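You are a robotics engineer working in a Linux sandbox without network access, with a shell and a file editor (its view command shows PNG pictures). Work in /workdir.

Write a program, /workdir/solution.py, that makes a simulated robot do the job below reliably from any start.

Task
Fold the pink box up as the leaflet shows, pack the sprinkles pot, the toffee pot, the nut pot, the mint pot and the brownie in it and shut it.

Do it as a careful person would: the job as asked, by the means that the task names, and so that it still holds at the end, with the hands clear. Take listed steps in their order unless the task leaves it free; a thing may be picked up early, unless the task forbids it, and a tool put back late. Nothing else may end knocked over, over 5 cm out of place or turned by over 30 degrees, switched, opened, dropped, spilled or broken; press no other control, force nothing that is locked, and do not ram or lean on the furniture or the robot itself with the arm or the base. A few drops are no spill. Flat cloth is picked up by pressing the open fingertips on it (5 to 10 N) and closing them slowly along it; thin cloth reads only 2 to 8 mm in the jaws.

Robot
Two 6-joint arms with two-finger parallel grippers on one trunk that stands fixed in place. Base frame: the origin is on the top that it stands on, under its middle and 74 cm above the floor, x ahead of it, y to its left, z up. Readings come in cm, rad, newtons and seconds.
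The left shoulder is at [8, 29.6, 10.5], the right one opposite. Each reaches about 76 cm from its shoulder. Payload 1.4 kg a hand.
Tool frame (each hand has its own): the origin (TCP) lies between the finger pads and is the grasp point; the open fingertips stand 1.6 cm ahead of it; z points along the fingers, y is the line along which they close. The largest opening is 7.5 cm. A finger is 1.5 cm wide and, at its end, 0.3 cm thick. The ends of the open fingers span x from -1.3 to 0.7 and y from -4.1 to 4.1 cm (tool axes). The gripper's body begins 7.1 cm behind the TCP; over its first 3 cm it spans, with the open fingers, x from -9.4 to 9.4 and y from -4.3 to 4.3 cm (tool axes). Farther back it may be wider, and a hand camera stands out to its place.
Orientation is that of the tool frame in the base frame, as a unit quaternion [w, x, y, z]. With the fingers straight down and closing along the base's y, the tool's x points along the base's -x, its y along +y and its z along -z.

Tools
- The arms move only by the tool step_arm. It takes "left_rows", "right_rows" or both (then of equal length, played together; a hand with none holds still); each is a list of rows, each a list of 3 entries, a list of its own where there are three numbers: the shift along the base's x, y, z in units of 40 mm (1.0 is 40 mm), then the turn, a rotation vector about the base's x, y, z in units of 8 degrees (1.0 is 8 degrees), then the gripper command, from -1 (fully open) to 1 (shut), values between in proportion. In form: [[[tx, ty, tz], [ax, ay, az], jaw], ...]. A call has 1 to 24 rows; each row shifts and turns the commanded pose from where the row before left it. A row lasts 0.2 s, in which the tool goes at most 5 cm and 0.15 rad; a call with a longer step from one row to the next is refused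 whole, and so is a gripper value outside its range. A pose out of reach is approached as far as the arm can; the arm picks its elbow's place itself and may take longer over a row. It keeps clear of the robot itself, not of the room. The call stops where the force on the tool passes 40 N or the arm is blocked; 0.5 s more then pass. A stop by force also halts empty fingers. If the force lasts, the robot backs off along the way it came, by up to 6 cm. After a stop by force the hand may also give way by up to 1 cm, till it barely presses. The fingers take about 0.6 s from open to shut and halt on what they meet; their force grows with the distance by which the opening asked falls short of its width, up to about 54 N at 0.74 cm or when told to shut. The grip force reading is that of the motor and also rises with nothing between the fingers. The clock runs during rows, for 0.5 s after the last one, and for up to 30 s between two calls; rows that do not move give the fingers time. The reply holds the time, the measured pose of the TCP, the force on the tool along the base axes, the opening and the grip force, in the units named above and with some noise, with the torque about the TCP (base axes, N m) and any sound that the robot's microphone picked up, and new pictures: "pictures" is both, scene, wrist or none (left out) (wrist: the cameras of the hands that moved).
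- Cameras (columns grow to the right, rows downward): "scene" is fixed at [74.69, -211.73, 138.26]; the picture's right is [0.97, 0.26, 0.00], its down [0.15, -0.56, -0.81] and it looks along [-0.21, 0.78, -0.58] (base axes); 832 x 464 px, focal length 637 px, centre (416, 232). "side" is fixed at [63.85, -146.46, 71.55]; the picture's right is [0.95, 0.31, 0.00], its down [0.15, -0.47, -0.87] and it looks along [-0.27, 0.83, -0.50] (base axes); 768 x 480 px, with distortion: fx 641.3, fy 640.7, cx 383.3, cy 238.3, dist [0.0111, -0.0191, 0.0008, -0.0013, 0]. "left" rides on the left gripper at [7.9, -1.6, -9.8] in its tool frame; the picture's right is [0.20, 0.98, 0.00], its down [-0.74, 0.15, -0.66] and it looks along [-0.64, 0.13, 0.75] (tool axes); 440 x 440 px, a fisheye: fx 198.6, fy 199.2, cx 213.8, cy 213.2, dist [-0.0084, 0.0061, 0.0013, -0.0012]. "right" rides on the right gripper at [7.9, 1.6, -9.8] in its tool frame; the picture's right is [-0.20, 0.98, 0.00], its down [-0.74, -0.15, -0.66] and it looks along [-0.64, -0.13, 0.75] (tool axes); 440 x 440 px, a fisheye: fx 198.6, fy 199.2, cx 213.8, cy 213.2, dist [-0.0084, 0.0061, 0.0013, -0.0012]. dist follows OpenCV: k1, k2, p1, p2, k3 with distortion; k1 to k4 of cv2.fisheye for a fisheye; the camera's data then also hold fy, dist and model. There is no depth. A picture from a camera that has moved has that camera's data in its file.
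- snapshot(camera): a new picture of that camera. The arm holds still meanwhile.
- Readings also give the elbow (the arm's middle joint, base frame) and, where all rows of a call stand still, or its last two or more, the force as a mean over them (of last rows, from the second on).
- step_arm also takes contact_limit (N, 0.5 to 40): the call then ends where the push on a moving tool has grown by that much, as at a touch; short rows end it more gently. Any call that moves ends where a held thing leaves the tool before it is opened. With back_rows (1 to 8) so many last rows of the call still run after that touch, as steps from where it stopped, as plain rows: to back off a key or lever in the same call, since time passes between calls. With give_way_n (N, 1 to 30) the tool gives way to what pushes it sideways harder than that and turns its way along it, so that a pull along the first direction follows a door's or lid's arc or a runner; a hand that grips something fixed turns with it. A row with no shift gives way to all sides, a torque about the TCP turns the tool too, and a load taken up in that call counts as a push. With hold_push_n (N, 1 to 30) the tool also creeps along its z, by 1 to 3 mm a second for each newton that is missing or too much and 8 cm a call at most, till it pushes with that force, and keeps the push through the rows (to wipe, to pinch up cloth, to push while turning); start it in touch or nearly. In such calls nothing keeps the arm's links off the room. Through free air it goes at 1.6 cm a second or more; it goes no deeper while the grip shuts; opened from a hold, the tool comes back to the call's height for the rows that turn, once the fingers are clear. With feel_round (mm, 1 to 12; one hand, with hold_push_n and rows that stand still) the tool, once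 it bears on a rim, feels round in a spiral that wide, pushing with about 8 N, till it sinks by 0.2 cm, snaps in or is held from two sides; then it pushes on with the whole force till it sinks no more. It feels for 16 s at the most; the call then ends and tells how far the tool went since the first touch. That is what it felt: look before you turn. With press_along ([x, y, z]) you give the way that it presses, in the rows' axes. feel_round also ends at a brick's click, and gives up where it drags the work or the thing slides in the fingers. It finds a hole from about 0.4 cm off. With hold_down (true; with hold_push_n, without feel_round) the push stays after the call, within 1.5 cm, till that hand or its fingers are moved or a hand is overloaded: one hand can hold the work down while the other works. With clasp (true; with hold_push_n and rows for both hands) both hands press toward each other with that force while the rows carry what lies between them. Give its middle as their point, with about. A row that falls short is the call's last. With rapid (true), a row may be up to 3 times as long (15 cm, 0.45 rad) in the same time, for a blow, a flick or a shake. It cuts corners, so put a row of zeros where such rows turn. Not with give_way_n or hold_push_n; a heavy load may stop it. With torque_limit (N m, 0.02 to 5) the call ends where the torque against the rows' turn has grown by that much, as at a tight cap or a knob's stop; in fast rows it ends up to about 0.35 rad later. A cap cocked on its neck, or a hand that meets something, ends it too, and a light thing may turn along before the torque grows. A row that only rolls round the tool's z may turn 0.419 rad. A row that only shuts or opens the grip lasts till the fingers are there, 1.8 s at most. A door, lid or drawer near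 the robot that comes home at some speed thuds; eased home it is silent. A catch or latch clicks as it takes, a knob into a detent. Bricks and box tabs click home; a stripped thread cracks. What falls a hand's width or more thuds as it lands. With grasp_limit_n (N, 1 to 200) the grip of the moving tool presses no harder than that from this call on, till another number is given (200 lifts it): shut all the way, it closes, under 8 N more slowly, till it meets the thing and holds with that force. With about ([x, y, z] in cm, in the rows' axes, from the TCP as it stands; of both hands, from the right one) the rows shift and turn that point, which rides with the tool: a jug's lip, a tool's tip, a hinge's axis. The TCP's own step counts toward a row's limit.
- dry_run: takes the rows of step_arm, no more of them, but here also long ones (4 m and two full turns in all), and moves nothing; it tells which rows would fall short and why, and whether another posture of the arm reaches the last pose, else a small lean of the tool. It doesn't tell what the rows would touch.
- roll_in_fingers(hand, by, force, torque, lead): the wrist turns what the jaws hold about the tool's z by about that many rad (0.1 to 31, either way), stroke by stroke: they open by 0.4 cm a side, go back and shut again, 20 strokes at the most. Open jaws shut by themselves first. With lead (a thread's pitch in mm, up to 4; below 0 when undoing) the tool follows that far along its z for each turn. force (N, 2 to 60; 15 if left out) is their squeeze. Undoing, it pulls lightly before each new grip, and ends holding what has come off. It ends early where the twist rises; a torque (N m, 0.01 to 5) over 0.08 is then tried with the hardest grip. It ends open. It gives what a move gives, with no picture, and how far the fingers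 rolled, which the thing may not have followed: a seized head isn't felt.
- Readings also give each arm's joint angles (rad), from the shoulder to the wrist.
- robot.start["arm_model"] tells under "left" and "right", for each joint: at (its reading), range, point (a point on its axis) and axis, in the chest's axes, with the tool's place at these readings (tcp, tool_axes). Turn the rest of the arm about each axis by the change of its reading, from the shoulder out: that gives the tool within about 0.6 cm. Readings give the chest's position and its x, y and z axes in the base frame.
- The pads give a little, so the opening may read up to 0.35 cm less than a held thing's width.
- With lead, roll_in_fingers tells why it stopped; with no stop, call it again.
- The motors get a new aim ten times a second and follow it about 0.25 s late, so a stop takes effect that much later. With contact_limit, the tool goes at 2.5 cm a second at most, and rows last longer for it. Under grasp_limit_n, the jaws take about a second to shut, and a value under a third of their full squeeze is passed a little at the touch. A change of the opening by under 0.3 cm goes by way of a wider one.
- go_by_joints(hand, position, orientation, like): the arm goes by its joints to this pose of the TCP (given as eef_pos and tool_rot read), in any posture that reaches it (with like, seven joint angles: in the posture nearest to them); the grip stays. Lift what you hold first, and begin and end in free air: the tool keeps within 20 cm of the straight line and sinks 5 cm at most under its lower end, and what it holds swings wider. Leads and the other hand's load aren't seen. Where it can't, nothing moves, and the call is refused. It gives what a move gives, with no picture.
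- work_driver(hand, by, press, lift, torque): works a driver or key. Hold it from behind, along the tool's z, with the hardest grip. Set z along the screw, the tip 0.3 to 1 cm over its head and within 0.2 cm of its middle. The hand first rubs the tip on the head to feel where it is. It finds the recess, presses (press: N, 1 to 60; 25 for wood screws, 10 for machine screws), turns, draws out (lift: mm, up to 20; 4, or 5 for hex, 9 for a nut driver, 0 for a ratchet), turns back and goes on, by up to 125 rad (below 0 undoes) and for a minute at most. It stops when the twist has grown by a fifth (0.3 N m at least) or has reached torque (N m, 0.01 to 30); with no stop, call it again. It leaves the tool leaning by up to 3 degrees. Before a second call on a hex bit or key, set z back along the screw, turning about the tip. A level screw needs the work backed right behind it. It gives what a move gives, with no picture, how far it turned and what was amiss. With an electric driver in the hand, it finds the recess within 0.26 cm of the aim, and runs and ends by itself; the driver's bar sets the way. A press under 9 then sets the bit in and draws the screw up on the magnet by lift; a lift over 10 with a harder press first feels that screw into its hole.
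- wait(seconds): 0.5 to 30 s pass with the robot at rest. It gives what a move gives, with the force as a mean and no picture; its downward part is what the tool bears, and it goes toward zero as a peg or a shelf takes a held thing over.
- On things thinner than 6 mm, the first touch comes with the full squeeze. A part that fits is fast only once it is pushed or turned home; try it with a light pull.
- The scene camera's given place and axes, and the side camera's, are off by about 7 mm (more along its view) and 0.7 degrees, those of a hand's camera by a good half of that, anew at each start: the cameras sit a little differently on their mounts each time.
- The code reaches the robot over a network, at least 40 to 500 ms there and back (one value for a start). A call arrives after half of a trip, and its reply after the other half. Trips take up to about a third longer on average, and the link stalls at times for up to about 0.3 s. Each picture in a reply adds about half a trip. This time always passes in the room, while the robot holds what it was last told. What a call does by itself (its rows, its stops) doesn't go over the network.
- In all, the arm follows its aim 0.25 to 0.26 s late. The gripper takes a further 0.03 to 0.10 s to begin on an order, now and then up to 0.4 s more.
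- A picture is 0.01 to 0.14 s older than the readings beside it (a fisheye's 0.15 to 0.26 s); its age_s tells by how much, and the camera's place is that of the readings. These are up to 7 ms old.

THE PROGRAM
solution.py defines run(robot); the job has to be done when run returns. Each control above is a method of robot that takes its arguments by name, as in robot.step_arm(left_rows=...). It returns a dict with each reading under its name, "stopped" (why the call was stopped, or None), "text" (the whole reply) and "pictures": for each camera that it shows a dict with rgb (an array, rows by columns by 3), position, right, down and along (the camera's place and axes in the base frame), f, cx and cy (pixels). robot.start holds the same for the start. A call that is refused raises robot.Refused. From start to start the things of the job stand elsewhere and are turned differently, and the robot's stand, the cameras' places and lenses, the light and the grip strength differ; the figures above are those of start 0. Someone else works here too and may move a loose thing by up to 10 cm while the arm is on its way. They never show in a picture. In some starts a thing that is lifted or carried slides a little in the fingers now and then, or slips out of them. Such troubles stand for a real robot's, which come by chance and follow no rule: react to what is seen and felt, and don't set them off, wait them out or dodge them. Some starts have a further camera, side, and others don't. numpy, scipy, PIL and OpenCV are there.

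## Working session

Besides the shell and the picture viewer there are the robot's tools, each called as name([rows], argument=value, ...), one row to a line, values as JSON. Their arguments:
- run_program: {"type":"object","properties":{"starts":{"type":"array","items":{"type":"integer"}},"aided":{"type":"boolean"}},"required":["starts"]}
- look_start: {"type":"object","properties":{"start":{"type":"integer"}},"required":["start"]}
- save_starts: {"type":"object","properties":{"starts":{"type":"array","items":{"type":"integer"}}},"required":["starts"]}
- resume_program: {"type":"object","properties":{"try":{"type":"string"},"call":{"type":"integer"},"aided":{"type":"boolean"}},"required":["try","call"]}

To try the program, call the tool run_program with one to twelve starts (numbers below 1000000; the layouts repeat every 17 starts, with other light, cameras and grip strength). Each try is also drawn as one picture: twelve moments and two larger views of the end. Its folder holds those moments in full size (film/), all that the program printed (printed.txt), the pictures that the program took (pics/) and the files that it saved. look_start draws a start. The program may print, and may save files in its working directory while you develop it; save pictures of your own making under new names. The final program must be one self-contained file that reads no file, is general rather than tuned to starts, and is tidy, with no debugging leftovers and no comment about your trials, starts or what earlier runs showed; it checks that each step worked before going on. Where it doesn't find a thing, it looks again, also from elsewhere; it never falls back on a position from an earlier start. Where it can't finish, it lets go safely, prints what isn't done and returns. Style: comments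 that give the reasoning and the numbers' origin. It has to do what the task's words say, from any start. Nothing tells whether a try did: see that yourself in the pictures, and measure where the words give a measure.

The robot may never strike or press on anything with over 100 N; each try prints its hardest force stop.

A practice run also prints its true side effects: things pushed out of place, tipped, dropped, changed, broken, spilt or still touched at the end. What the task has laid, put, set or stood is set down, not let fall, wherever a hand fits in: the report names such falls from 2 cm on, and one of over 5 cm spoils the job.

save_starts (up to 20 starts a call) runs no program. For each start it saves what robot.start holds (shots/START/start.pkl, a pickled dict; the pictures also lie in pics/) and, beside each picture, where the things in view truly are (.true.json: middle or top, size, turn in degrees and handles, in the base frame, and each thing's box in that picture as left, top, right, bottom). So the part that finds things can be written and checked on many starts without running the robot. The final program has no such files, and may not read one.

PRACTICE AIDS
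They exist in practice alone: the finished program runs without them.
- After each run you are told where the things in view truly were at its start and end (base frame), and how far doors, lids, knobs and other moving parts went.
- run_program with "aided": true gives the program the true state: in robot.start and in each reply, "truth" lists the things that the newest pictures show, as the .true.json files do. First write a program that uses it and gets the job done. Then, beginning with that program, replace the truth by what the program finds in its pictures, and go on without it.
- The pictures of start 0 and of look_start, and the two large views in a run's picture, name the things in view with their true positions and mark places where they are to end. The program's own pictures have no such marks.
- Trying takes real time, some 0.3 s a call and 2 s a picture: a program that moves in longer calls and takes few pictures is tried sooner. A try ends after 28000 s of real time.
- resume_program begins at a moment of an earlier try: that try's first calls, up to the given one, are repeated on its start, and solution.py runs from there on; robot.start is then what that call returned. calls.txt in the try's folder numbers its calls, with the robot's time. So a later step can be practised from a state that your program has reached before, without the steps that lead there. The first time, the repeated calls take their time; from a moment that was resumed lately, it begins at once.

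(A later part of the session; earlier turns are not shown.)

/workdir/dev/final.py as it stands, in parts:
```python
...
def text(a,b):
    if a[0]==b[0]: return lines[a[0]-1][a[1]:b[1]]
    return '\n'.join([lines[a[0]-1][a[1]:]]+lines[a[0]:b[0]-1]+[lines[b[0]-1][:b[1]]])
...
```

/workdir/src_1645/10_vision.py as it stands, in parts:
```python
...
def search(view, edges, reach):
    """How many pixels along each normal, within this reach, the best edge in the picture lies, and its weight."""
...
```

```bash
cd /workdir && cat src/35_pick.py
```

```text
# ---------------------------------------------------------------- moving the things
KIT = {'pot': 4, 'brownie': 1}
# Enough to carry a thing, and too little to dent a tub or to crush the cake.
SQUEEZE = {'pot': 12, 'brownie': 8}


def close_view(h, p):
    """A picture from 8 cm short of this place. Rolled to the side, the camera gets farther out and looks down more steeply."""
    far, toward = np.clip(radius(p) - 8, 25, 54), np.clip(bearing(p - SHOULDER), h.plan.views[0][1] - 15, 58)
    # It rolls to the side that is away from the leaflet and the mast.
    return overhead(h, far, toward, 12, np.interp(far, (25, 54), (10, 38)), roll=70 if toward < -30 else -70)


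def survey(h, views=()):
    """All five things, and the views that show them. If one is missing, the hand looks from other places too."""
    views = list(views)
    # A thing that stands scores 0.9, a pot on its side 0.7, and the table's grain 0.45.
    for aside_by, higher, least in ((0, 0, 0.72), (-11, 3, 0.65), (9, 6, 0.55)):
        views += [overhead(h, r, b + aside_by, z + higher, tilt) for r, b, z, tilt in h.plan.views]
        if h.leaflet[2] > 25: find_leaflet(h, views)
        things = spot(h, views, (35, -30), 56, KIT, least); DBG('   survey', things)
        # From afar and against the light, a pot and the brownie look alike.
        closer = [close_view(h, t.p) for t in things if t.score < 0.88]; views += closer
        if closer: things = spot(h, views, (35, -30), 56, KIT, least); DBG('   survey', things)
        if len(things) == 5: return things, views
    raise GiveUp('not all five things are to be seen')


def jaws(camera, pitch):
    """Fingers down and the camera toward this bearing; then the tips swung away from it."""
    return rot(np.cross(Z, heading(camera)), pitch) @ frame(-Z, heading(camera))


def holding(h, thing, R):
    """The TCP's place when the pads, 1.1 cm from their tips, lie just under the thing's top."""
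    return thing.p + Z * (floor_at(h, thing.p) + HEIGHT[thing.kind] - 0.65) - 0.5 * R[:, 2]


def off_thing(P, thing):
    """How far points are from a thing, beside it or over it."""
    d = (P - thing.p) @ rot(Z, thing.turn)
    beside = np.hypot(d[:, 0], d[:, 1]) if thing.kind == 'pot' else np.abs(d[:, :2]).max(1)
    return np.maximum(beside - SIZE[thing.kind] / 2, d[:, 2] - HEIGHT[thing.kind] - CARD)


# The hand from below, every 1.5 cm or so: the fingers' roots, the body with its rail, the camera and its stalk.
UNDERSIDE = np.array([(x, y, -7.1) for x in np.linspace(-9.4, 2, 8) for y in np.linspace(-4.3, 4.3, 7)]
                     + [(x, y, -9) for x in np.linspace(3, 10, 6) for y in (-1, 0.5, 2, 4)]
                     + [(x, y, z) for z in (-4.5, -6) for x in (0.65 * z - 1.7, 0.3 * z, 1.3) for y in (-5, -3, 3, 5)])


def in_the_way(h, thing, things):
    """Functions that tell how far points are from the other things, the box and the arm's foot."""
    return [lambda P, o=o: off_thing(P, o) for o in things if o is not thing] + [h.off_card(), off_foot]


def jaw_room(h, p, R, gap, obstacles):
    """How much room the hand has at this pose and on its way down to it: 0 is none and 1 enough."""
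    # Nothing else may get between the jaws either.
    P = p + np.vstack([FINGERS + np.sign(FINGERS * Y) * gap / 2, np.linspace(-Y, Y, 9) * gap / 2, UNDERSIDE]) @ R.T
    free = min([h.off_leaflet(P).min() / 2, (p + BODY @ R.T)[:, 2].min()] + [off(P).min() for off in obstacles])
    for q, Q in ((p, R), hover(p, R, 9)):
        skin = q + SKIN @ Q.T; free = min(free, h.off_other(q, Q, 3) / 3, h.off_leaflet(skin).min() / 1.2, off_mast(skin).min())
    # With the elbow nearly straight, the wrist's friction swings the tips by a centimetre.
    stretched = max(0, FOREARM_BEND + 0.65 - joints(p + 2 * Z, R)[0][2])
    # The last centimetre of room is worth less than the first.
    free = np.interp(free, (-9, 0, 0.7, 1.6), (-9, 0, 0.75, 1))
    return min(free, margin(p, R) / 0.1, margin(p + 3 * Z, R) / 0.1) - stretched


def best_jaws(h, thing, pitch, gap, obstacles, liked=None):
    """The most room that the jaws can have round a thing, and their axes and roll for it. A roll near the liked one counts more."""
    home = bearing(SHOULDER - thing.p)
    rolls = range(-100, 101, 10) if thing.kind == 'pot' else wrap(thing.turn - home, 90) + np.array([-90, 0, 90])
    def room(roll):
        R = jaws(home + roll, pitch)
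        awkward = 0.003 * abs(pitch - 15) + (0.0007 * abs(roll) if liked is None else 0.003 * abs(roll - liked))
        return jaw_room(h, holding(h, thing, R), R, gap, obstacles) - awkward, R, roll
    return max(map(room, rolls), key=lambda r: r[0])


def refind(h, thing, things):
    """Look at a thing from close by; someone may have moved it. Returns whether it is in the picture."""
    view = h.view(); found = spot(h, [view], thing.p, 13, KIT); DBG('   refind', thing, found); seen, strays = [], []
    for new in found:
        known = min(things, key=new.apart)
        if new.apart(known) > 3.2:
            if new.score > 0.85: strays.append(new)
        elif known not in seen:
            # What stands where a known thing stood is that thing, even if a glint makes it look like the other kind.
            if new.kind != known.kind: new = (spot(h, [view], new.p, 1.5, {known.kind: 1}, 0.5) + [known])[0]
            known.p, known.turn = new.p, new.turn; seen.append(known)
    if thing in seen: return True
    for new in sorted(strays, key=lambda new: (new.kind != thing.kind, new.apart(thing)))[:1]:
        for new in spot(h, [view], new.p, 1.5, {thing.kind: 1}):
            thing.p, thing.turn = new.p, new.turn
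            return True
    return False


def floor_at(h, p):
    """The height of what a thing stands on here: the box's base or the table."""
    c, B = h.box(); return CARD if np.abs(B.T @ (p - c)).max() < 9 else 0.0


def move_thing(h, thing, things, goals, failures, over=5.5):
    """Pick a thing up and set it down; after a failure, with the jaws turned otherwise.
    goals() lists the places for it, each with its turn (None: any) and what it counts less than the first."""
    obstacles = in_the_way(h, thing, things)
    def plan(pitches, liked):
        ways, places = [], goals()
        for pitch in pitches:
            here, R, roll = best_jaws(h, thing, pitch, wide, obstacles, liked)
            for goal, turn, less in places:
                there, Q, _ = best_jaws(h, Thing('pot' if turn is None else thing.kind, goal, turn or 0.0), pitch, loose, obstacles)
                # What is lacking of half the room counts three times.
                ways.append((sum(room + 2 * min(room, 0.5) for room in (here, there)) - less, R, Q, goal, pitch, roll)); ROOM(ways, here, there, less)
        ROOM(ways)
        return max(ways, key=lambda w: w[0])[1:]
    loose, roll = SIZE[thing.kind] + 0.8, (None, None, 60, -60)[failures % 4]
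    for _ in range(4):
        wide, was = SIZE[thing.kind] + (1.7 if floor_at(h, thing.p) else 2.2), thing.p
        R, _, _, pitch, roll = plan(range(0, 55, 5), roll); h.travel(*hover(holding(h, thing, R), R, 7.5), 7.5, over=over, grasp_limit_n=200)
        if not refind(h, thing, things): raise Stopped(f'a {thing.kind} is not where it was')
        if np.linalg.norm(thing.p - was) < 1.5: break
    R, Q, goal, *_ = plan((pitch - 5, pitch, pitch + 5), roll); p = holding(h, thing, R)
    # Stretched out, the arm stops up to 0.6 cm short of what its camera has shown.
    p = p + outward(p) * np.interp(radius(p), (40, 55), (0, 0.6))
    h.travel(*hover(p, R, 6.5 if floor_at(h, thing.p) else 4.4), wide, over=4.4, clear=1.2)
    if not h.descend(p, R, (2.8, 1.8, 0.9, 0), wide): raise Stopped(f'the jaws do not get down round a {thing.kind}')
    h.grip(SQUEEZE[thing.kind])
    if abs(h.opening - SIZE[thing.kind]) > 0.9: raise Stopped(f'the jaws have missed a {thing.kind}')
    high = (h.pose()[0] - p)[2]
    # Where the way is barred or something has got under it, it goes back to where it stood.
    for to, Q in ((goal, Q), (thing.p, R)):
        thing.p, thing.turn, R = to, thing.turn + bearing(Q[:, 0]) - bearing(R[:, 0]), Q; p = holding(h, thing, Q) + high * Z
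        try:
            h.travel(*hover(p, Q, over), over=over, clear=5, speed=2.5)
        except Stopped:
            if to is goal and h.holds(): continue
            raise
        # The last correction comes while it is still over the others.
        if h.descend(p, Q, [z for z in (7.3, 4.9, 3.2, 1.9, 0.9, 0) if z < over - 1]): break
    held = h.holds()
    h.go(None, None, loose, rest=1, grasp_limit_n=200, trimmed=True)
    h.move([(*hover(p, Q, over - 2), None), (*hover(p, Q, 8), 7.5)], speed=2, trimmed=True)
    if thing.p is not goal or not held or not refind(h, thing, things): raise Stopped(f'a {thing.kind} has not got to its place')


def turn_pot(h, pot, things, views):
    """Take a fallen pot across its diameter with the hand leaning one way, and set it down with the hand leaning the other way.
    That makes a quarter turn at most, so a pot that is upside down only gets onto its side."""
    obstacles, others = in_the_way(h, pot, things), [t for t in things if t is not pot]
    def pose(at, axis, R, spare=0.0):
        """The pads lie 0.5 cm off the middle, toward the end that leaves the fingertips more room over the table."""
        return at + Z * (floor_at(h, at) + middle_height(axis) + spare) + math.copysign(0.5, pot.axis[2]) * axis - 0.6 * R[:, 2], R
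    def room(p, R): return min(jaw_room(h, p, R, 6.6, obstacles), 3 * lowest(p, R), 0.75)
    def pick():
        fingers = [rot(heading(a), lean) @ -Z for lean in (2, 15, 30, 43) for a in range(0, 360, 20)]
        ways = [pose(pot.p, pot.axis, frame(z, k * pot.axis)) for z in fingers for k in (1, -1)]
        # The fingers should come from the lid's side, or else at least 30 degrees off the axis.
        return max(ways, key=lambda w: room(*w) - np.interp(w[1][:, 2] @ pot.axis, (-0.6, 0, 0.8, 0.9), (0, 0.5, 0.6, 1.2)))
    for over in (9, 6.5):
        h.travel(*hover(*pick(), over), 7.5, over=over, grasp_limit_n=200); views = views + [h.view()]
        seen = lay_pot(h, views, pot.p, others); pot.p, pot.axis = seen.p, seen.axis; DBG('   lay', seen)
        if pot.axis[2] > 0.9: return
    p, R = pick(); held = R.T @ pot.axis; between_them = math.degrees(math.acos(-held[2]))
    # Let go at a tilt of under 50 degrees, it rocks onto its foot.
    lean = min(44, between_them if between_them < 86 else between_them - 80)
    leans = [rot(Z, a) @ frame(-Z, X) @ rot(Y, math.copysign(lean, held[0])) for a in range(0, 360, 15)]
    places = [q for q in (pot.p, *h.plan.staging) if np.linalg.norm(h.card() * [1, 1, 0] - q, axis=1).min() > 5 and min(np.linalg.norm(t.p - q) for t in others) > 7]
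    # If it stays on its side, it is best laid with the lid toward the shoulder.
    ways = [pose(q, Q @ held, Q, 0.15) for q in places or [pot.p] for Q in leans]
    q, Q = max(ways, key=lambda w: room(*w) - 0.2 * outward(w[0]) @ w[1] @ held); DBG('   turn', between_them, lean, room(p, R), room(q, Q), Q @ held)
    h.travel(*hover(p, R, 5.5), 6.8, over=5.5)
    if not h.descend(p, R, (4.5, 3.3, 1.8, 0.9, 0), 6.8): raise Stopped('the jaws do not get down round a fallen pot')
    h.grip(SQUEEZE['pot'])
    if abs(h.opening - 4.3) > 0.9: raise Stopped('the jaws have missed a fallen pot')
    h.travel(*hover(q, Q, 6.5), over=6.5, clear=5.5, speed=2.5); h.descend(q, Q, (3.2, 1.9, 0.9, 0))
    h.go(None, None, 6.6, rest=3, grasp_limit_n=200, trimmed=True); h.go(*hover(q, Q, 7), speed=2, trimmed=True)


def stand_up(h, search, seats=()):
    """After a mishap: the things as this search finds them, once every pot stands upright again. On these seats in the box they are known to."""
    sure = []
    for _ in range(7):
        things, views = search(h); places = sure + [h.at(*seat, 0) for seat in seats]
        for pot in (t for t in things if t.kind == 'pot' and all(np.linalg.norm(t.p - p) > 2.3 for p in places)):
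            seen = lay_pot(h, views, pot.p, [t for t in things if t is not pot]); DBG('   lies', seen)
            # A fallen pot scores 2.4 at least, and clutter up to 1.8.
            if seen.axis[2] < 0.9 and seen.score > 2: break
        else: return things
        pot.p, pot.axis = seen.p, seen.axis; attempt(h, turn_pot, pot, things, views)
        if pot.axis[2] > 0.9: sure.append(pot.p)
    raise GiveUp('a pot has fallen over and cannot be stood up')


def hand_over(h, thing, things, goals, failures):
    """The same as move_thing, but by the other hand."""
    g = h.other; call_helper(g, h, 0, 26)
    theirs = [Thing(t.kind, MIRROR @ t.p, -t.turn) for t in things]; fetched = theirs[things.index(thing)]
    move_thing(g, fetched, theirs, lambda: [(MIRROR @ p, None, less) for p, _, less in goals()], failures)
    thing.p, thing.turn = MIRROR @ fetched.p, -fetched.turn
    g.make_way()


def side_spots(h, views, things):
    """The places where a thing can be set aside, and what each costs, in cm of reach."""
    spots = [p for p in h.plan.spots if radius(p) < 63.5 and h.plan.aside(p) > 0.8 and h.off_leaflet(p) > 5.5]
    spots = [p for p in spots if min(h.off_other(*hover(p, upright(p, 15), z)) for z in (1, 8)) > 3]
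    # From 61 cm on, the hand has to lean so far that its camera comes down on other things.
    cost = np.array([radius(p) + 15 * max(0, radius(p) - 61) for p in spots])
    # In a glare the wood looks grey too, so a place that does not look quite bare is only put last.
    wood = np.array([bare(h, views, p, things) for p in spots]); DBG('   spots', len(spots), (wood == 1).sum(), (wood > 0.3).sum())
    return np.array(spots)[wood > 0.3], (cost + 40 * (wood < 1) + 100 * (1 - wood))[wood > 0.3]


def best_spots(spots, cost, things, todo):
    """Up to three goals for the first of the things to be moved, each judged together with the places that it leaves to the rest."""
    def costs(thing, places):
        # The open jaws need 1.8 cm between two things, and more at the brownie's corners; 1 cm less is the limit.
        lack = np.max([(6.4 if o.kind == thing.kind else 7.4) - np.linalg.norm(spots - p, axis=1) for o, p in places.items() if o is not thing], 0)
        # The other hand cannot get past the first one's foot.
        barred = (lack > 1) | (behind_mast(thing) & (np.linalg.norm(spots - MIRROR @ SHOULDER * [1, 1, 0], axis=1) > 45))
        return cost + 0.4 * np.linalg.norm(spots - thing.p, axis=1) + 40 * np.maximum(lack, 0) + 1000 * barred
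    def of_the_rest(first):
        places, total = {**standing, todo[0]: first}, 0
        for thing in todo[1:]:
            each = costs(thing, places); places[thing] = spots[each.argmin()]; total += each.min()
        return total
    standing = {t: t.p for t in things}
    choices = [(own + of_the_rest(p), p) for own, p in zip(costs(todo[0], standing), spots) if own < 1000] if len(spots) else []
    if not choices: raise GiveUp('there is no room to set the things aside')
    choices.sort(key=lambda c: c[0]); goals = []
    for total, p in choices:
        if all(np.linalg.norm(p - goal[0]) > 4 for goal in goals): goals.append((p, None, (total - choices[0][0]) / 60))
    return goals[:3]


def behind_mast(thing):
    """The mast stands at a bearing of 101 degrees, 31 cm from the shoulder, and the arm cannot reach behind it."""
    return bearing(thing.p - SHOULDER) > 85 and thing.p[1] > 0


def park(h):
    """Clear the table where the box is going to be worked."""
    things, views = survey(h); h.plan = type(h.plan)(h); spots = side_spots(h, views, things)
    def goals(): return best_spots(*spots, things, todo)
    failures, done = 0, []
    while failures < 6:
        todo = sorted((t for t in things if h.plan.aside(t.p) < 0 and t not in done), key=lambda t: radius(t.p)); h.things = things
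        if not todo: return
        thing = todo[0]; done.append(thing)
        if not attempt(h, hand_over if behind_mast(thing) else move_thing, thing, things, goals, failures): things, failures = stand_up(h, survey), failures + 1
    raise GiveUp('the things cannot be set aside')
```

```bash
cd /workdir && cmp solution.py final_1647.py && grep -nE "__repr__|print\(|import |pickle|open\(" solution.py; grep -niE "start [0-9]|trial|earlier run|layout|debug|todo:" solution.py; sed -n 1780,1850p solution.py
```

```text
15:import math
17:import cv2
18:import numpy as np
19:from scipy.spatial import cKDTree
20:from scipy.spatial.transform import Rotation
2569:        print(f'{step.__name__} was stopped: {why}')
2743:        print('Done: the box is folded, packed and shut.')
2745:        print(f'Giving up, since {why}. Not done: {", ".join(words for _, words in todo)}.')
2750:            print(f'The hands have let go, but cannot draw back: {stop}')
2340:        if not todo:
2738:        while todo:
# The edges of the shut fingers in tool axes, from the tip 5 cm up, as the hand's camera shows them.
FINGERS = np.array([(x, side * (0.3 + 0.2 * d), 1.6 - d) for d in np.arange(0, 5.1, 0.25)
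                    for x in (-0.7 - 0.65 * d, 0.7 + 0.08 * d) for side in (-1, 1)])


def touch(point, push, R, depth):
    """The TCP's place when the shut fingers, reaching so far below this point of an upright card's
    top edge, touch it from behind; and the slope of the side that touches."""
    rim = (FINGERS - TIP * Z) @ R.T
    near = (rim[rim[:, 2] < depth] @ push).max()
    return point - depth * Z - near * push - TIP * R[:, 2], (near - (rim[:4] @ push).max()) / depth


def fold_ear(h, side, end, peak):
    """Push the ear round with the shut fingers, far past square."""
    ear, wall = 'ear' + 'FB'[end > 0] + 'LR'[side > 0], 'side' + 'LR'[side > 0]
    start = h.angles[ear]

    def path(tilt, roll, swing):
        way, slopes = [], []
        for a in (start - 16, *np.linspace(start, peak, 12)):
            # The push ends as on a wall at 73 degrees: farther out it would bend the wall's crease open again.
            point, A = h.on(ear, (side * 13.5, end * 13.1, 0), np.eye(3),
                            **{ear: a, wall: np.interp(a, (110, peak), (h.angles[wall], 73))})
            R = upright(point, tilt, roll + side * end * swing * (a - peak / 2))
            p, slope = touch(point, unit(A[:, 2] * [1, 1, 0]), R, 2.4)
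            way.append((p, R))
            slopes.append(slope)
        return room(h, [(way[0][0] + 3.5 * Z, way[0][1])] + way,
                    0.2) - 0.2 * np.mean(slopes[4:]) - 0.0005 * abs(tilt), way

    _, way = max((path(tilt, roll, swing) for tilt in (-10, 0, 10, 20, 30) for roll in (-80, -40, 0, 40, 80)
                  for swing in (-0.4, 0, 0.4)), key=lambda w: w[0])
    p, R = way[0]
    h.travel(p + 3.5 * Z, R, 0, grasp_limit_n=200)
    h.move([(*q, 0) for q in way], speed=1.5, rest=1)
    h.trim(*way[-1], speed=1)
    h.move([(*q, 0) for q in way[-2:5:-1]] + [(*hover(*way[6], 7), 0)], speed=2)


# ---------------------------------------------------------------- the front wall
def across(h, y, z, gap, lean, push=(0.0, 0.0), pitch=22):
    """Jaws along the box, with the tip of the leading pad at this place and pushing so hard (y, z)."""
    R = h.box()[1] @ rot(X, lean) @ rot(-Y, pitch) @ frame(-Z, -X)
    tip = h.at(0.3, y, z + 0.17)
    ahead = h.dir(rot(X, lean) @ Y)
    return (*loaded(tip - gap / 2 * ahead - REACH * R[:, 2], R, h.dir(0, *push), tip), gap)


def on_front(panel, y, z, front, top=0.0, inner=0.0):
    """Where this point of the flat blank's middle line gets to, and the normal of the panel's outside."""
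    Rs, ts = placements(dict(front=front, top=top, inner=inner))
    k = NAMES.index(panel)
    return Rs[k] @ [0, y, z] + ts[k], -Rs[k][:, 2]


def square_side(h, side, y=-6.0):
    """Push a side wall upright and let it come back slowly: the crease's friction then keeps it as steep as it can
    rest."""
    wall = 'side' + 'LR'[side > 0]

    def path(tilt, roll):
        way, slopes = [], []
        for a in np.linspace(52, 104, 7):
            point, _ = h.on(wall, (side * 13.8, y, 0), np.eye(3), **{wall: a})
            R = upright(point, tilt, roll)
            p, slope = touch(point, h.dir(-side * X), R, 1.4)
            way.append((p, R, 0))
            slopes.append(slope)
        return room(h, [(way[0][0] + 3.5 * Z, way[0][1])] + way, 0.2) - 0.2 * np.mean(slopes) - 0.0005 * abs(tilt), way
```

run_program(starts=[177,178,181,183])

```text
start 177: the program ran to its end; ended at 1620 s after 733 calls; force stops 0; side effects: none; picture: runs/089_start177/film.png
truly, at the start (base frame, cm): pink box middle [25.7, -34.1, 0.2], turned 55.0 degrees; sprinkles pot middle [46.0, -63.7, 1.4], turned -59.0 degrees; pink box inside top [25.5, -34.0, 0.3], turned 55.0 degrees; toffee pot middle [13.7, 2.0, 1.4], turned 96.0 degrees; nut pot middle [36.8, -59.5, 1.4], turned 80.0 degrees; mint pot middle [44.5, -53.8, 1.4], turned -53.0 degrees; brownie middle [60.7, -49.4, 1.2], turned -48.0 degrees; pink box left side middle [19.3, -43.4, 0.2], turned to 0.0 degrees (shut 90.0, open 0.0); pink box left front ear middle [29.0, -50.0, 0.2], turned to -0.0 degrees (shut 90.0, open 0.0); black shaft seal middle [28.3, 15.6, 0.7], turned -43.0 degrees; pink box left back ear middle [9.7, -36.7, 0.2], turned to 0.0 degrees (shut 90.0, open 0.0);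 pink box front wall middle [35.3, -40.8, 0.2], turned to -0.0 degrees (shut 90.0, open 0.0); pink box wall top middle [37.7, -42.5, 0.2], turned to -0.0 degrees (shut 90.0, open 0.0); pink box back wall middle [16.0, -27.5, 0.2], turned to -0.0 degrees (shut 90.0, open 0.0); pink box inner wall middle [40.0, -44.1, 0.2], turned to 0.0 degrees (shut 90.0, open 0.0); pink box left lid wing middle [0.7, -29.3, 0.2], turned to 0.0 degrees (shut 90.0, open 0.0)
truly, at the end (base frame, cm): pink box middle [32.9, -37.4, 0.2], turned 31.0 degrees; sprinkles pot middle [38.3, -38.7, 1.7], turned -35.0 degrees; pink box inside top [32.8, -37.3, 0.3], turned 31.0 degrees; toffee pot middle [34.6, -31.3, 1.7], turned -85.0 degrees; nut pot middle [27.3, -35.6, 1.7], turned 96.0 degrees; mint pot middle [31.9, -42.2, 1.7], turned -131.0 degrees; brownie middle [32.7, -37.1, 1.5], turned -14.0 degrees; pink box lid middle [32.5, -36.8, 5.0], turned to 93.9 degrees (shut 90.0, open 0.0); pink box wall top middle [37.5, -45.0, 5.3], turned to 79.0 degrees (shut 90.0, open 0.0); pink box right lid wing middle [39.4, -32.9, 3.0], turned to 97.9 degrees (shut 90.0, open 0.0); pink box left lid wing middle [25.7, -41.2, 3.0], turned to 93.5 degrees (shut 90.0, open 0.0); pink box right side middle [40.3, -32.9, 2.7], turned to 89.5 degrees (shut 90.0, open 0.0); pink box lid flap middle [37.0, -44.3, 2.7], turned to 86.0 degrees (shut 90.0, open 0.0); pink box back wall middle [28.1, -29.5, 2.7], turned to 87.7 degrees (shut 90.0, open 0.0); pink box inner wall middle [37.3, -44.7, 2.9], turned to 100.0 degrees (shut 90.0, open 0.0); pink box left side middle [25.5, -41.9, 2.7], turned to 90.0 degrees (shut 90.0, open 0.0)
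truly, parts that move: pink box left side turns from 90 (shut) to 0 (open) degrees: 0 at the start, -0.2 to 137.6 on the way, 90 at the end; pink box left front ear turns from 90 (shut) to 0 (open) degrees: -0 at the start, -6.7 to 172 on the way, 89.6 at the end; pink box left back ear turns from 90 (shut) to 0 (open) degrees: 0 at the start, -6.1 to 172 on the way, 90.5 at the end; pink box front wall turns from 90 (shut) to 0 (open) degrees: -0 at the start, -0.1 to 90.5 on the way, 89.6 at the end; pink box wall top turns from 90 (shut) to 0 (open) degrees: -0 at the start, -0 to 96.5 on the way, 79 at the end; pink box back wall turns from 90 (shut) to 0 (open) degrees: -0 at the start, -14 to 90.3 on the way, 87.7 at the end; pink box inner wall turns from 90 (shut) to 0 (open) degrees: 0 at the start, 0 to 109.6 on the way, 100 at the end; pink box left lid wing turns from 90 (shut) to 0 (open) degrees: 0 at the start, 0 to 164.8 on the way, 93.5 at the end
Done: the box is folded, packed and shut.

start 178: the program ran to its end; ended at 1525 s after 734 calls; force stops 1, the hardest at 44 N; side effects: none; picture: runs/089_start178/film.png
truly, at the start (base frame, cm): pink box middle [24.2, -37.0, 0.2], turned 58.0 degrees; sprinkles pot middle [55.9, -40.4, 1.4], turned 70.0 degrees; pink box inside top [24.1, -36.9, 0.3], turned 58.0 degrees; toffee pot middle [26.2, -2.6, 1.4], turned 29.0 degrees; nut pot middle [48.3, -53.3, 1.4], turned -91.0 degrees; mint pot middle [58.1, -55.6, 1.4], turned -99.0 degrees; brownie middle [43.2, -24.4, 1.2], turned 114.0 degrees; pink box left side middle [18.2, -46.5, 0.2], turned to 0.0 degrees (shut 90.0, open 0.0); pink box left front ear middle [28.2, -52.8, 0.2], turned to -0.0 degrees (shut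 90.0, open 0.0); black shaft seal middle [28.3, 15.6, 0.7], turned -43.0 degrees; pink box left back ear middle [8.3, -40.3, 0.2], turned to 0.0 degrees (shut 90.0, open 0.0); pink box front wall middle [34.1, -43.3, 0.2], turned to -0.0 degrees (shut 90.0, open 0.0); pink box wall top middle [36.6, -44.8, 0.2], turned to -0.0 degrees (shut 90.0, open 0.0); pink box back wall middle [14.3, -30.8, 0.2], turned to -0.0 degrees (shut 90.0, open 0.0); pink box inner wall middle [39.0, -46.3, 0.2], turned to -0.0 degrees (shut 90.0, open 0.0); pink box left lid wing middle [-0.9, -33.3, 0.2], turned to 0.0 degrees (shut 90.0, open 0.0)
truly, at the end (base frame, cm): pink box middle [32.8, -37.9, 0.2], turned 30.0 degrees; sprinkles pot middle [34.4, -32.7, 1.7], turned 166.0 degrees; pink box inside top [32.7, -37.8, 0.3], turned 30.0 degrees; toffee pot middle [27.1, -36.0, 1.7], turned -72.0 degrees; nut pot middle [31.7, -43.0, 1.7], turned -129.0 degrees; mint pot middle [38.0, -39.2, 1.7], turned -60.0 degrees; brownie middle [32.4, -37.6, 1.5], turned 81.0 degrees; pink box lid middle [32.5, -37.5, 4.9], turned to 91.9 degrees (shut 90.0, open 0.0); pink box wall top middle [37.1, -45.6, 5.3], turned to 77.1 degrees (shut 90.0, open 0.0); pink box right lid wing middle [39.5, -33.9, 3.0], turned to 101.5 degrees (shut 90.0, open 0.0); pink box left lid wing middle [25.7, -41.7, 2.9], turned to 96.3 degrees (shut 90.0, open 0.0); pink box back wall middle [28.3, -30.0, 2.7], turned to 90.3 degrees (shut 90.0, open 0.0); pink box right side middle [40.3, -33.7, 2.7], turned to 89.4 degrees (shut 90.0, open 0.0); pink box left side middle [25.2, -42.2, 2.7], turned to 89.6 degrees (shut 90.0, open 0.0); pink box inner wall middle [36.9, -45.3, 2.9], turned to 101.9 degrees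 (shut 90.0, open 0.0); pink box lid flap middle [36.8, -45.0, 2.5], turned to 88.4 degrees (shut 90.0, open 0.0)
truly, parts that move: pink box left side turns from 90 (shut) to 0 (open) degrees: 0 at the start, -0.1 to 137.2 on the way, 89.6 at the end; pink box left front ear turns from 90 (shut) to 0 (open) degrees: -0 at the start, -7.5 to 172 on the way, 89.6 at the end; pink box left back ear turns from 90 (shut) to 0 (open) degrees: 0 at the start, -6.8 to 172 on the way, 91.5 at the end; pink box front wall turns from 90 (shut) to 0 (open) degrees: -0 at the start, -4.8 to 90.7 on the way, 89.6 at the end; pink box wall top turns from 90 (shut) to 0 (open) degrees: -0 at the start, -0 to 87 on the way, 77.1 at the end; pink box back wall turns from 90 (shut) to 0 (open) degrees: -0 at the start, -7.3 to 90.5 on the way, 90.3 at the end; pink box inner wall turns from 90 (shut) to 0 (open) degrees: -0 at the start, -0 to 109 on the way, 101.9 at the end; pink box left lid wing turns from 90 (shut) to 0 (open) degrees: 0 at the start, 0 to 170.1 on the way, 96.3 at the end
fold_side was stopped: stopped in row 15 (right hand): the force on the tool passed its limit at 44 N (the readings are from after the stop); the commanded pose is now the measured one
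Done: the box is folded, packed and shut.

start 181: the program ran to its end; ended at 756 s after 335 calls; force stops 1, the hardest at 48 N; side effects: none; picture: runs/089_start181/film.png
truly, at the start (base frame, cm): pink box middle [25.6, -36.6, 0.2], turned 42.0 degrees; sprinkles pot middle [46.2, -58.3, 1.4], turned -21.0 degrees; pink box inside top [25.5, -36.4, 0.3], turned 42.0 degrees; toffee pot middle [23.2, -4.7, 1.4], turned -68.0 degrees; nut pot middle [49.8, -38.4, 1.4], turned -44.0 degrees; mint pot middle [58.8, -67.3, 1.4], turned 92.0 degrees; brownie middle [62.3, -38.6, 1.2], turned 147.0 degrees; pink box left front ear middle [25.1, -52.8, 0.2], turned to -0.0 degrees (shut 90.0, open 0.0); pink box left side middle [17.2, -44.1, 0.2], turned to 0.0 degrees (shut 90.0, open 0.0); black shaft seal middle [28.3, 15.6, 0.7], turned -43.0 degrees; pink box left back ear middle [9.5, -35.4, 0.2], turned to 0.0 degrees (shut 90.0, open 0.0); pink box front wall middle [33.4, -45.3, 0.2], turned to -0.0 degrees (shut 90.0, open 0.0); pink box wall top middle [35.4, -47.5, 0.2], turned to -0.0 degrees (shut 90.0, open 0.0); pink box inner wall middle [37.3, -49.6, 0.2], turned to 0.0 degrees (shut 90.0, open 0.0); pink box back wall middle [17.8, -27.8, 0.2], turned to -0.0 degrees (shut 90.0, open 0.0); pink box left lid wing middle [2.5, -26.1, 0.2], turned to 0.0 degrees (shut 90.0, open 0.0)
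truly, at the end (base frame, cm): pink box middle [34.7, -39.1, 0.2], turned 30.0 degrees; sprinkles pot middle [62.3, -30.8, 1.4], turned -8.0 degrees; pink box inside top [34.7, -38.9, 0.3], turned 30.0 degrees; toffee pot middle [19.0, 6.3, 1.4], turned -54.0 degrees; nut pot middle [59.8, -45.9, 1.4], turned -9.0 degrees; mint pot middle [59.6, -53.0, 1.4], turned 124.0 degrees; brownie middle [62.3, -38.6, 1.2], turned 147.0 degrees; pink box left front ear middle [32.6, -50.3, 3.8], turned to 93.2 degrees (shut 90.0, open 0.0); pink box right front ear middle [46.8, -42.3, 4.0], turned to 91.5 degrees (shut 90.0, open 0.0); pink box front wall middle [40.5, -49.2, 0.9], turned to 17.1 degrees (shut 90.0, open 0.0); pink box wall top middle [41.9, -51.6, 1.8], turned to 1.2 degrees (shut 90.0, open 0.0); pink box inner wall middle [43.2, -53.9, 2.7], turned to 1.0 degrees (shut 90.0, open 0.0); pink box left side middle [26.1, -44.0, 2.4], turned to 59.2 degrees (shut 90.0, open 0.0); pink box right side middle [44.0, -33.8, 1.7], turned to 38.2 degrees (shut 90.0, open 0.0); pink box left back ear middle [23.9, -35.3, 3.8], turned to 93.9 degrees (shut 90.0, open 0.0); pink box right back ear middle [38.0, -26.8, 4.0], turned to 85.8 degrees (shut 90.0, open 0.0)
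truly, parts that move: pink box left front ear turns from 90 (shut) to 0 (open) degrees: -0 at the start, -6.7 to 172 on the way, 93.2 at the end; pink box left side turns from 90 (shut) to 0 (open) degrees: 0 at the start, -0.1 to 137.7 on the way, 59.2 at the end; pink box left back ear turns from 90 (shut) to 0 (open) degrees: 0 at the start, -6.1 to 172 on the way, 93.9 at the end; pink box front wall turns from 90 (shut) to 0 (open) degrees: -0 at the start, -0.8 to 42.7 on the way, 17.1 at the end; pink box wall top turns from 90 (shut) to 0 (open) degrees: -0 at the start, -0 to 1.3 on the way, 1.2 at the end; pink box inner wall turns from 90 (shut) to 0 (open) degrees: 0 at the start, 0 to 1.3 on the way, 1 at the end; pink box back wall turns from 90 (shut) to 0 (open) degrees: -0 at the start, -13 to 6.6 on the way, 0 at the end; pink box left lid wing turns from 90 (shut) to 0 (open) degrees: 0 at the start, 0 to 0.1 on the way, 0.1 at the end
fold_side was stopped: stopped in row 14 (right hand): the force on the tool passed its limit at 48 N (the readings are from after the stop); the commanded pose is now the measured one
carry was stopped: the jaws have missed the side wall
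carry was stopped: the jaws have missed the side wall
carry was stopped: the jaws have missed the side wall
carry was stopped: the jaws have missed the side wall
Giving up, since the box cannot be moved. Not done: rolling the front wall over, folding the back wall, the flap and the wings, packing the pots and the brownie, shutting the lid.

start 183: the program ran to its end; ended at 768 s after 405 calls; force stops 0; side effects: none; picture: runs/089_start183/film.png
truly, at the start (base frame, cm): pink box middle [26.5, -34.3, 0.2], turned 55.0 degrees; sprinkles pot middle [38.9, -18.6, 1.4], turned 65.0 degrees; pink box inside top [26.4, -34.2, 0.3], turned 55.0 degrees; toffee pot middle [12.1, -3.4, 1.4], turned -96.0 degrees; nut pot middle [50.3, -65.3, 1.4], turned -105.0 degrees; mint pot middle [65.8, -45.8, 1.4], turned 54.0 degrees; brownie middle [52.0, -52.4, 1.2], turned 161.0 degrees; pink box left side middle [20.2, -43.6, 0.2], turned to 0.0 degrees (shut 90.0, open 0.0); pink box left front ear middle [29.8, -50.2, 0.2], turned to -0.0 degrees (shut 90.0, open 0.0); black shaft seal middle [28.3, 15.6, 0.7], turned -43.0 degrees; pink box left back ear middle [10.6, -36.9, 0.2], turned to 0.0 degrees (shut 90.0, open 0.0); pink box front wall middle [36.2, -41.0, 0.2], turned to -0.0 degrees (shut 90.0, open 0.0); pink box wall top middle [38.6, -42.6, 0.2], turned to -0.0 degrees (shut 90.0, open 0.0); pink box back wall middle [16.9, -27.7, 0.2], turned to -0.0 degrees (shut 90.0, open 0.0); pink box inner wall middle [40.9, -44.3, 0.2], turned to 0.0 degrees (shut 90.0, open 0.0); pink box left lid wing middle [1.6, -29.5, 0.2], turned to 0.0 degrees (shut 90.0, open 0.0)
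truly, at the end (base frame, cm): pink box middle [24.3, -25.4, 0.2], turned 46.0 degrees; sprinkles pot middle [24.9, 10.5, 1.4], turned 81.0 degrees; pink box inside top [24.2, -25.3, 0.3], turned 46.0 degrees; toffee pot middle [17.9, 8.9, 1.4], turned -112.0 degrees; nut pot middle [60.7, -51.3, 1.4], turned -56.0 degrees; mint pot middle [65.8, -45.8, 1.4], turned 54.0 degrees; brownie middle [59.4, -36.2, 1.2], turned 174.0 degrees; pink box wall top middle [30.7, -31.6, 5.4], turned to 74.4 degrees (shut 90.0, open 0.0); pink box inner wall middle [30.4, -31.3, 2.9], turned to 104.5 degrees (shut 90.0, open 0.0); pink box front wall middle [30.9, -31.8, 2.7], turned to 89.7 degrees (shut 90.0, open 0.0); pink box left front ear middle [26.6, -35.7, 2.8], turned to 89.6 degrees (shut 90.0, open 0.0); pink box right front ear middle [34.7, -27.4, 2.8], turned to 89.6 degrees (shut 90.0, open 0.0); pink box right lid wing middle [14.7, -1.9, 0.2], turned to 0.4 degrees (shut 90.0, open 0.0); pink box left side middle [18.2, -31.7, 2.7], turned to 88.5 degrees (shut 90.0, open 0.0); pink box right side middle [30.4, -19.2, 2.7], turned to 88.5 degrees (shut 90.0, open 0.0); black shaft seal middle [28.3, 15.6, 0.7], turned -43.0 degrees
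truly, parts that move: pink box left side turns from 90 (shut) to 0 (open) degrees: 0 at the start, -0.1 to 138.4 on the way, 88.5 at the end; pink box left front ear turns from 90 (shut) to 0 (open) degrees: -0 at the start, -9.5 to 172 on the way, 89.6 at the end; pink box left back ear turns from 90 (shut) to 0 (open) degrees: 0 at the start, -8.7 to 172 on the way, 92.3 at the end; pink box front wall turns from 90 (shut) to 0 (open) degrees: -0 at the start, -0 to 90.7 on the way, 89.7 at the end; pink box wall top turns from 90 (shut) to 0 (open) degrees: -0 at the start, -0 to 90.3 on the way, 74.4 at the end; pink box back wall turns from 90 (shut) to 0 (open) degrees: -0 at the start, -2.4 to 6.7 on the way, -0 at the end; pink box inner wall turns from 90 (shut) to 0 (open) degrees: 0 at the start, 0 to 111.7 on the way, 104.5 at the end; pink box left lid wing turns from 90 (shut) to 0 (open) degrees: 0 at the start, 0 to 0.2 on the way, 0.2 at the end
roll was stopped: the tabs do not click home
Giving up, since the front wall cannot be rolled over. Not done: rolling the front wall over, folding the back wall, the flap and the wings, packing the pots and the brownie, shutting the lid.
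```

```bash
cd /workdir && ls -ld --time-style=+%T runs/08[789]_* | awk '{print $6,$7}'; tail -75 runs/089_start181/calls.txt | tr '\n' ';' | cut -c1-2500; echo; python3 - <<'P'
import glob,re
from PIL import Image, ImageDraw
ps=sorted(glob.glob('runs/089_start181/pics/*.png'),key=lambda p:int(re.search(r'(\d+)_\w+\.png',p).group(1)))[-18:]
W=Image.new('RGB',(6*330,3*330))
for k,p in enumerate(ps):
    im=Image.open(p).convert('RGB').resize((330,330)); ImageDraw.Draw(im).text((4,4),p.split('/')[-1],fill='yellow')
    W.paste(im,(k%6*330,k//6*330))
W.save('m.png')
P
grep -h -E "click" runs/08[456]_*/log.txt | cut -c1-260 | head -50; cat dev/replay.py | head -60
```

```text
17:16:52 runs/087_start171
17:15:55 runs/087_start173
17:21:22 runs/087_start179
17:14:50 runs/087_start180
17:16:59 runs/087_start182
17:48:58 runs/088_start170
17:48:50 runs/088_start172
18:03:53 runs/088_start174
17:48:50 runs/088_start176
17:49:40 runs/088_start184
18:54:32 runs/089_start177
18:52:31 runs/089_start178
18:30:39 runs/089_start181
18:31:50 runs/089_start183
261 580.3 s step_arm;262 583.3 s step_arm;263 585.9 s step_arm;264 587.3 s step_arm;265 588.8 s step_arm;266 589.7 s step_arm;267 592.6 s step_arm;268 593.6 s step_arm;269 595.5 s step_arm;270 596.5 s step_arm;271 598.6 s step_arm;272 600.2 s step_arm;273 602.4 s step_arm;274 608.6 s step_arm;275 611.2 s step_arm;276 615.4 s step_arm;277 616.6 s step_arm;278 619.0 s step_arm;279 621.4 s step_arm;280 622.4 s step_arm;281 627.3 s step_arm;282 628.2 s step_arm;283 630.4 s step_arm;284 631.8 s step_arm;285 635.3 s step_arm;286 638.6 s step_arm;287 640.2 s step_arm;288 641.6 s step_arm;289 643.2 s step_arm;290 646.8 s step_arm;291 650.4 s step_arm;292 651.4 s step_arm;293 652.8 s step_arm;294 655.5 s step_arm;295 656.5 s step_arm;296 661.7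 s step_arm;297 662.7 s step_arm;298 667.9 s step_arm;299 669.3 s step_arm;300 670.7 s step_arm;301 671.9 s step_arm;302 673.9 s step_arm;303 676.2 s step_arm;304 677.2 s step_arm;305 682.2 s step_arm;306 683.2 s step_arm;307 688.8 s step_arm;308 690.2 s step_arm;309 691.6 s step_arm;310 692.9 s step_arm;311 694.8 s step_arm;312 697.4 s step_arm;313 698.4 s step_arm;314 703.4 s step_arm;315 704.4 s step_arm;316 709.1 s step_arm;317 710.6 s step_arm;318 712.0 s step_arm;319 713.2 s step_arm;320 715.1 s step_arm;321 719.2 s step_arm;322 720.1 s step_arm;323 725.1 s step_arm;324 726.0 s step_arm;325 732.1 s step_arm;326 737.7 s step_arm;327 738.6 s step_arm;328 740.1 s step_arm;329 741.5 s step_arm;330 742.7 s step_arm;331 744.7 s step_arm;332 748.7 s step_arm;333 749.6 s step_arm;334 754.7 s step_arm;335 755.7 s step_arm;

#355r roll_front:1628 t=677 box[-0.57 -8.25  2.6 ] err[ 1.81 -1.57  0.84] r[-3.1 -4.7 -0.2] F[-0. -4. 20.] o=1.56/0.00 g=32.3  ['heard: click, click']
#347r roll_front:1628 t=661 box[-0.43 -8.46  3.04] err[ 1.76 -1.5   1.06] r[-3.3 -4.6 -0.5] F[-2. -6. 15.] o=1.57/0.00 g=29.6  ['heard: click, click']
#334r roll_front:1628 t=684 box[-0.55 -8.48  2.85] err[ 1.76 -1.52  1.05] r[-3.4 -4.5 -0.9] F[ 1. -5. 19.] o=1.59/0.00 g=31.0  ['heard: click, click']
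#342r roll_front:1628 t=791 box[-0.4  -8.45  2.91] err[ 1.9  -1.51  1.02] r[-3.1 -4.9 -0.2] F[ 1. -7. 19.] o=1.55/0.00 g=30.9  ['heard: click, click']
#383r roll_front:1628 t=786 box[-0.27 -8.16  2.63] err[ 2.05 -1.22  0.86] r[-2.1 -5.3 -0.2] F[ 2. -4. 20.] o=1.52/0.00 g=29.5  ['heard: click, click']
#335r roll_front:1628 t=640 box[-0.46 -8.22  2.8 ] err[ 1.83 -1.2   0.97] r[-2.3 -5.  -0.3] F[ 2. -6. 20.] o=1.51/0.00 g=32.8  ['heard: click, click']
#404r roll_front:1628 t=756 box[-0.27 -8.31  2.98] err[ 2.2  -1.29  1.11] r[-2.3 -5.2 -0.6] F[ 0. -3. 19.] o=1.49/0.00 g=32.8  ['heard: click, click']
#365l roll_front:1629 t=707 box[-0.48 -8.24  2.95] err[ 1.86 -1.27  1.09] r[-2.7 -5.4 -0.9] F[ 1. -4. 20.] o=1.5/0.00 g=31.1  ['heard: click, click']
#376r roll_front:1629 t=743 box[-0.63 -8.33  2.79] err[ 1.67 -1.45  1.1 ] r[-3.1 -4.3 -0.7] F[-1. -7. 19.] o=1.54/0.00 g=33.8  ['heard: click, click']
#376r roll_front:1629 t=801 box[-0.47 -8.5   3.07] err[ 1.73 -1.56  1.15] r[-3.7 -4.9 -0.3] F[-1. -7. 16.] o=1.57/0.00 g=31.2  ['heard: click, click']
#366r roll_front:1629 t=710 box[-0.45 -8.3   2.74] err[ 1.89 -1.32  1.  ] r[-2.7 -5.1 -0.1] F[-2. -6. 19.] o=1.52/0.00 g=34.0  ['heard: click, click']
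#430r seat_tabs:1642  t=944 box[-0.78 -8.4   6.63] err[ 1.46 -0.89  0.58] r[-2.8 -4.2  0.5] F[ 0.  0. 20.] o=0.02/0.00 g=46.3  ['heard: click, click']
"""Replays the pictures of a run through find_blank and survey."""
import sys,glob,json,cv2; sys.path.insert(0,'dev'); sys.path.insert(0,'.')
import numpy as np, cam, solution as S
from scipy.spatial.transform import Rotation as Rot
S.MOCK=1
def load(f):
    pic=json.load(open(f[:-4]+'.json')); pic['rgb']=cv2.imread(f)[...,::-1].copy()
    for k in('position','right','down','along'): pic[k]=np.array(pic[k])
    return pic
def quat(R): q=Rot.from_matrix(R).as_quat(); return [q[3],*q[:3]]
class Mock:
    class Refused(Exception): pass
    def __init__(s,run,edit=None):
        s.edit=edit or (lambda p:p); k=int(run.split("start")[1]); st=cam.start(k if glob.glob(f"shots/{k}") else 9); s.mount={}
        for n in('left','right'):
            c=S.Camera(st['pictures'][n]); q=st[n+'_tool_rot']; R=Rot.from_quat([*q[1:],q[0]]).as_matrix(); s.mount[n]=R.T@(c.p-st[n+'_eef_pos']),R.T@c.R
        s.files=sorted(glob.glob(f'runs/{run}/pics/*.png')); s.r=dict(st,pictures={},text='',stopped=None)
        while s.files and '/000_' in s.files[0]: s.take(s.files[0].split('_')[-1][:-4])
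        s.start=dict(s.r)
    def take(s,n):
        f=next((f for f in s.files if f.endswith(n+'.png')),None)
        if f is None: return s.r
        s.files.remove(f); pic=s.edit(load(f)); s.r=dict(s.r,pictures={**s.r['pictures'],n:pic})
        if n in s.mount:
            c=S.Camera(pic); R=c.R@s.mount[n][1].T; s.r[n+'_tool_rot']=quat(R); s.r[n+'_eef_pos']=list(c.p-R@s.mount[n][0])
        return s.r
    def step_arm(s,**kw): return s.take('left' if 'left_rows' in kw else 'right') if kw['pictures']=='wrist' else s.r
    def snapshot(s,camera): return s.r
    def go_by_joints(s,**kw): return s.r
S.CHECK=S.SHOW=lambda *a:None
S.Hand.travel=lambda *a,**k:None
if __name__=='__main__':
  for run in sys.argv[1:]:
    h=S.BOTH(Mock(run)); print('grey',h.grey,np.degrees(h.x[:6]))
    try: S.survey(h)
    except S.GiveUp as e: print(e)
```

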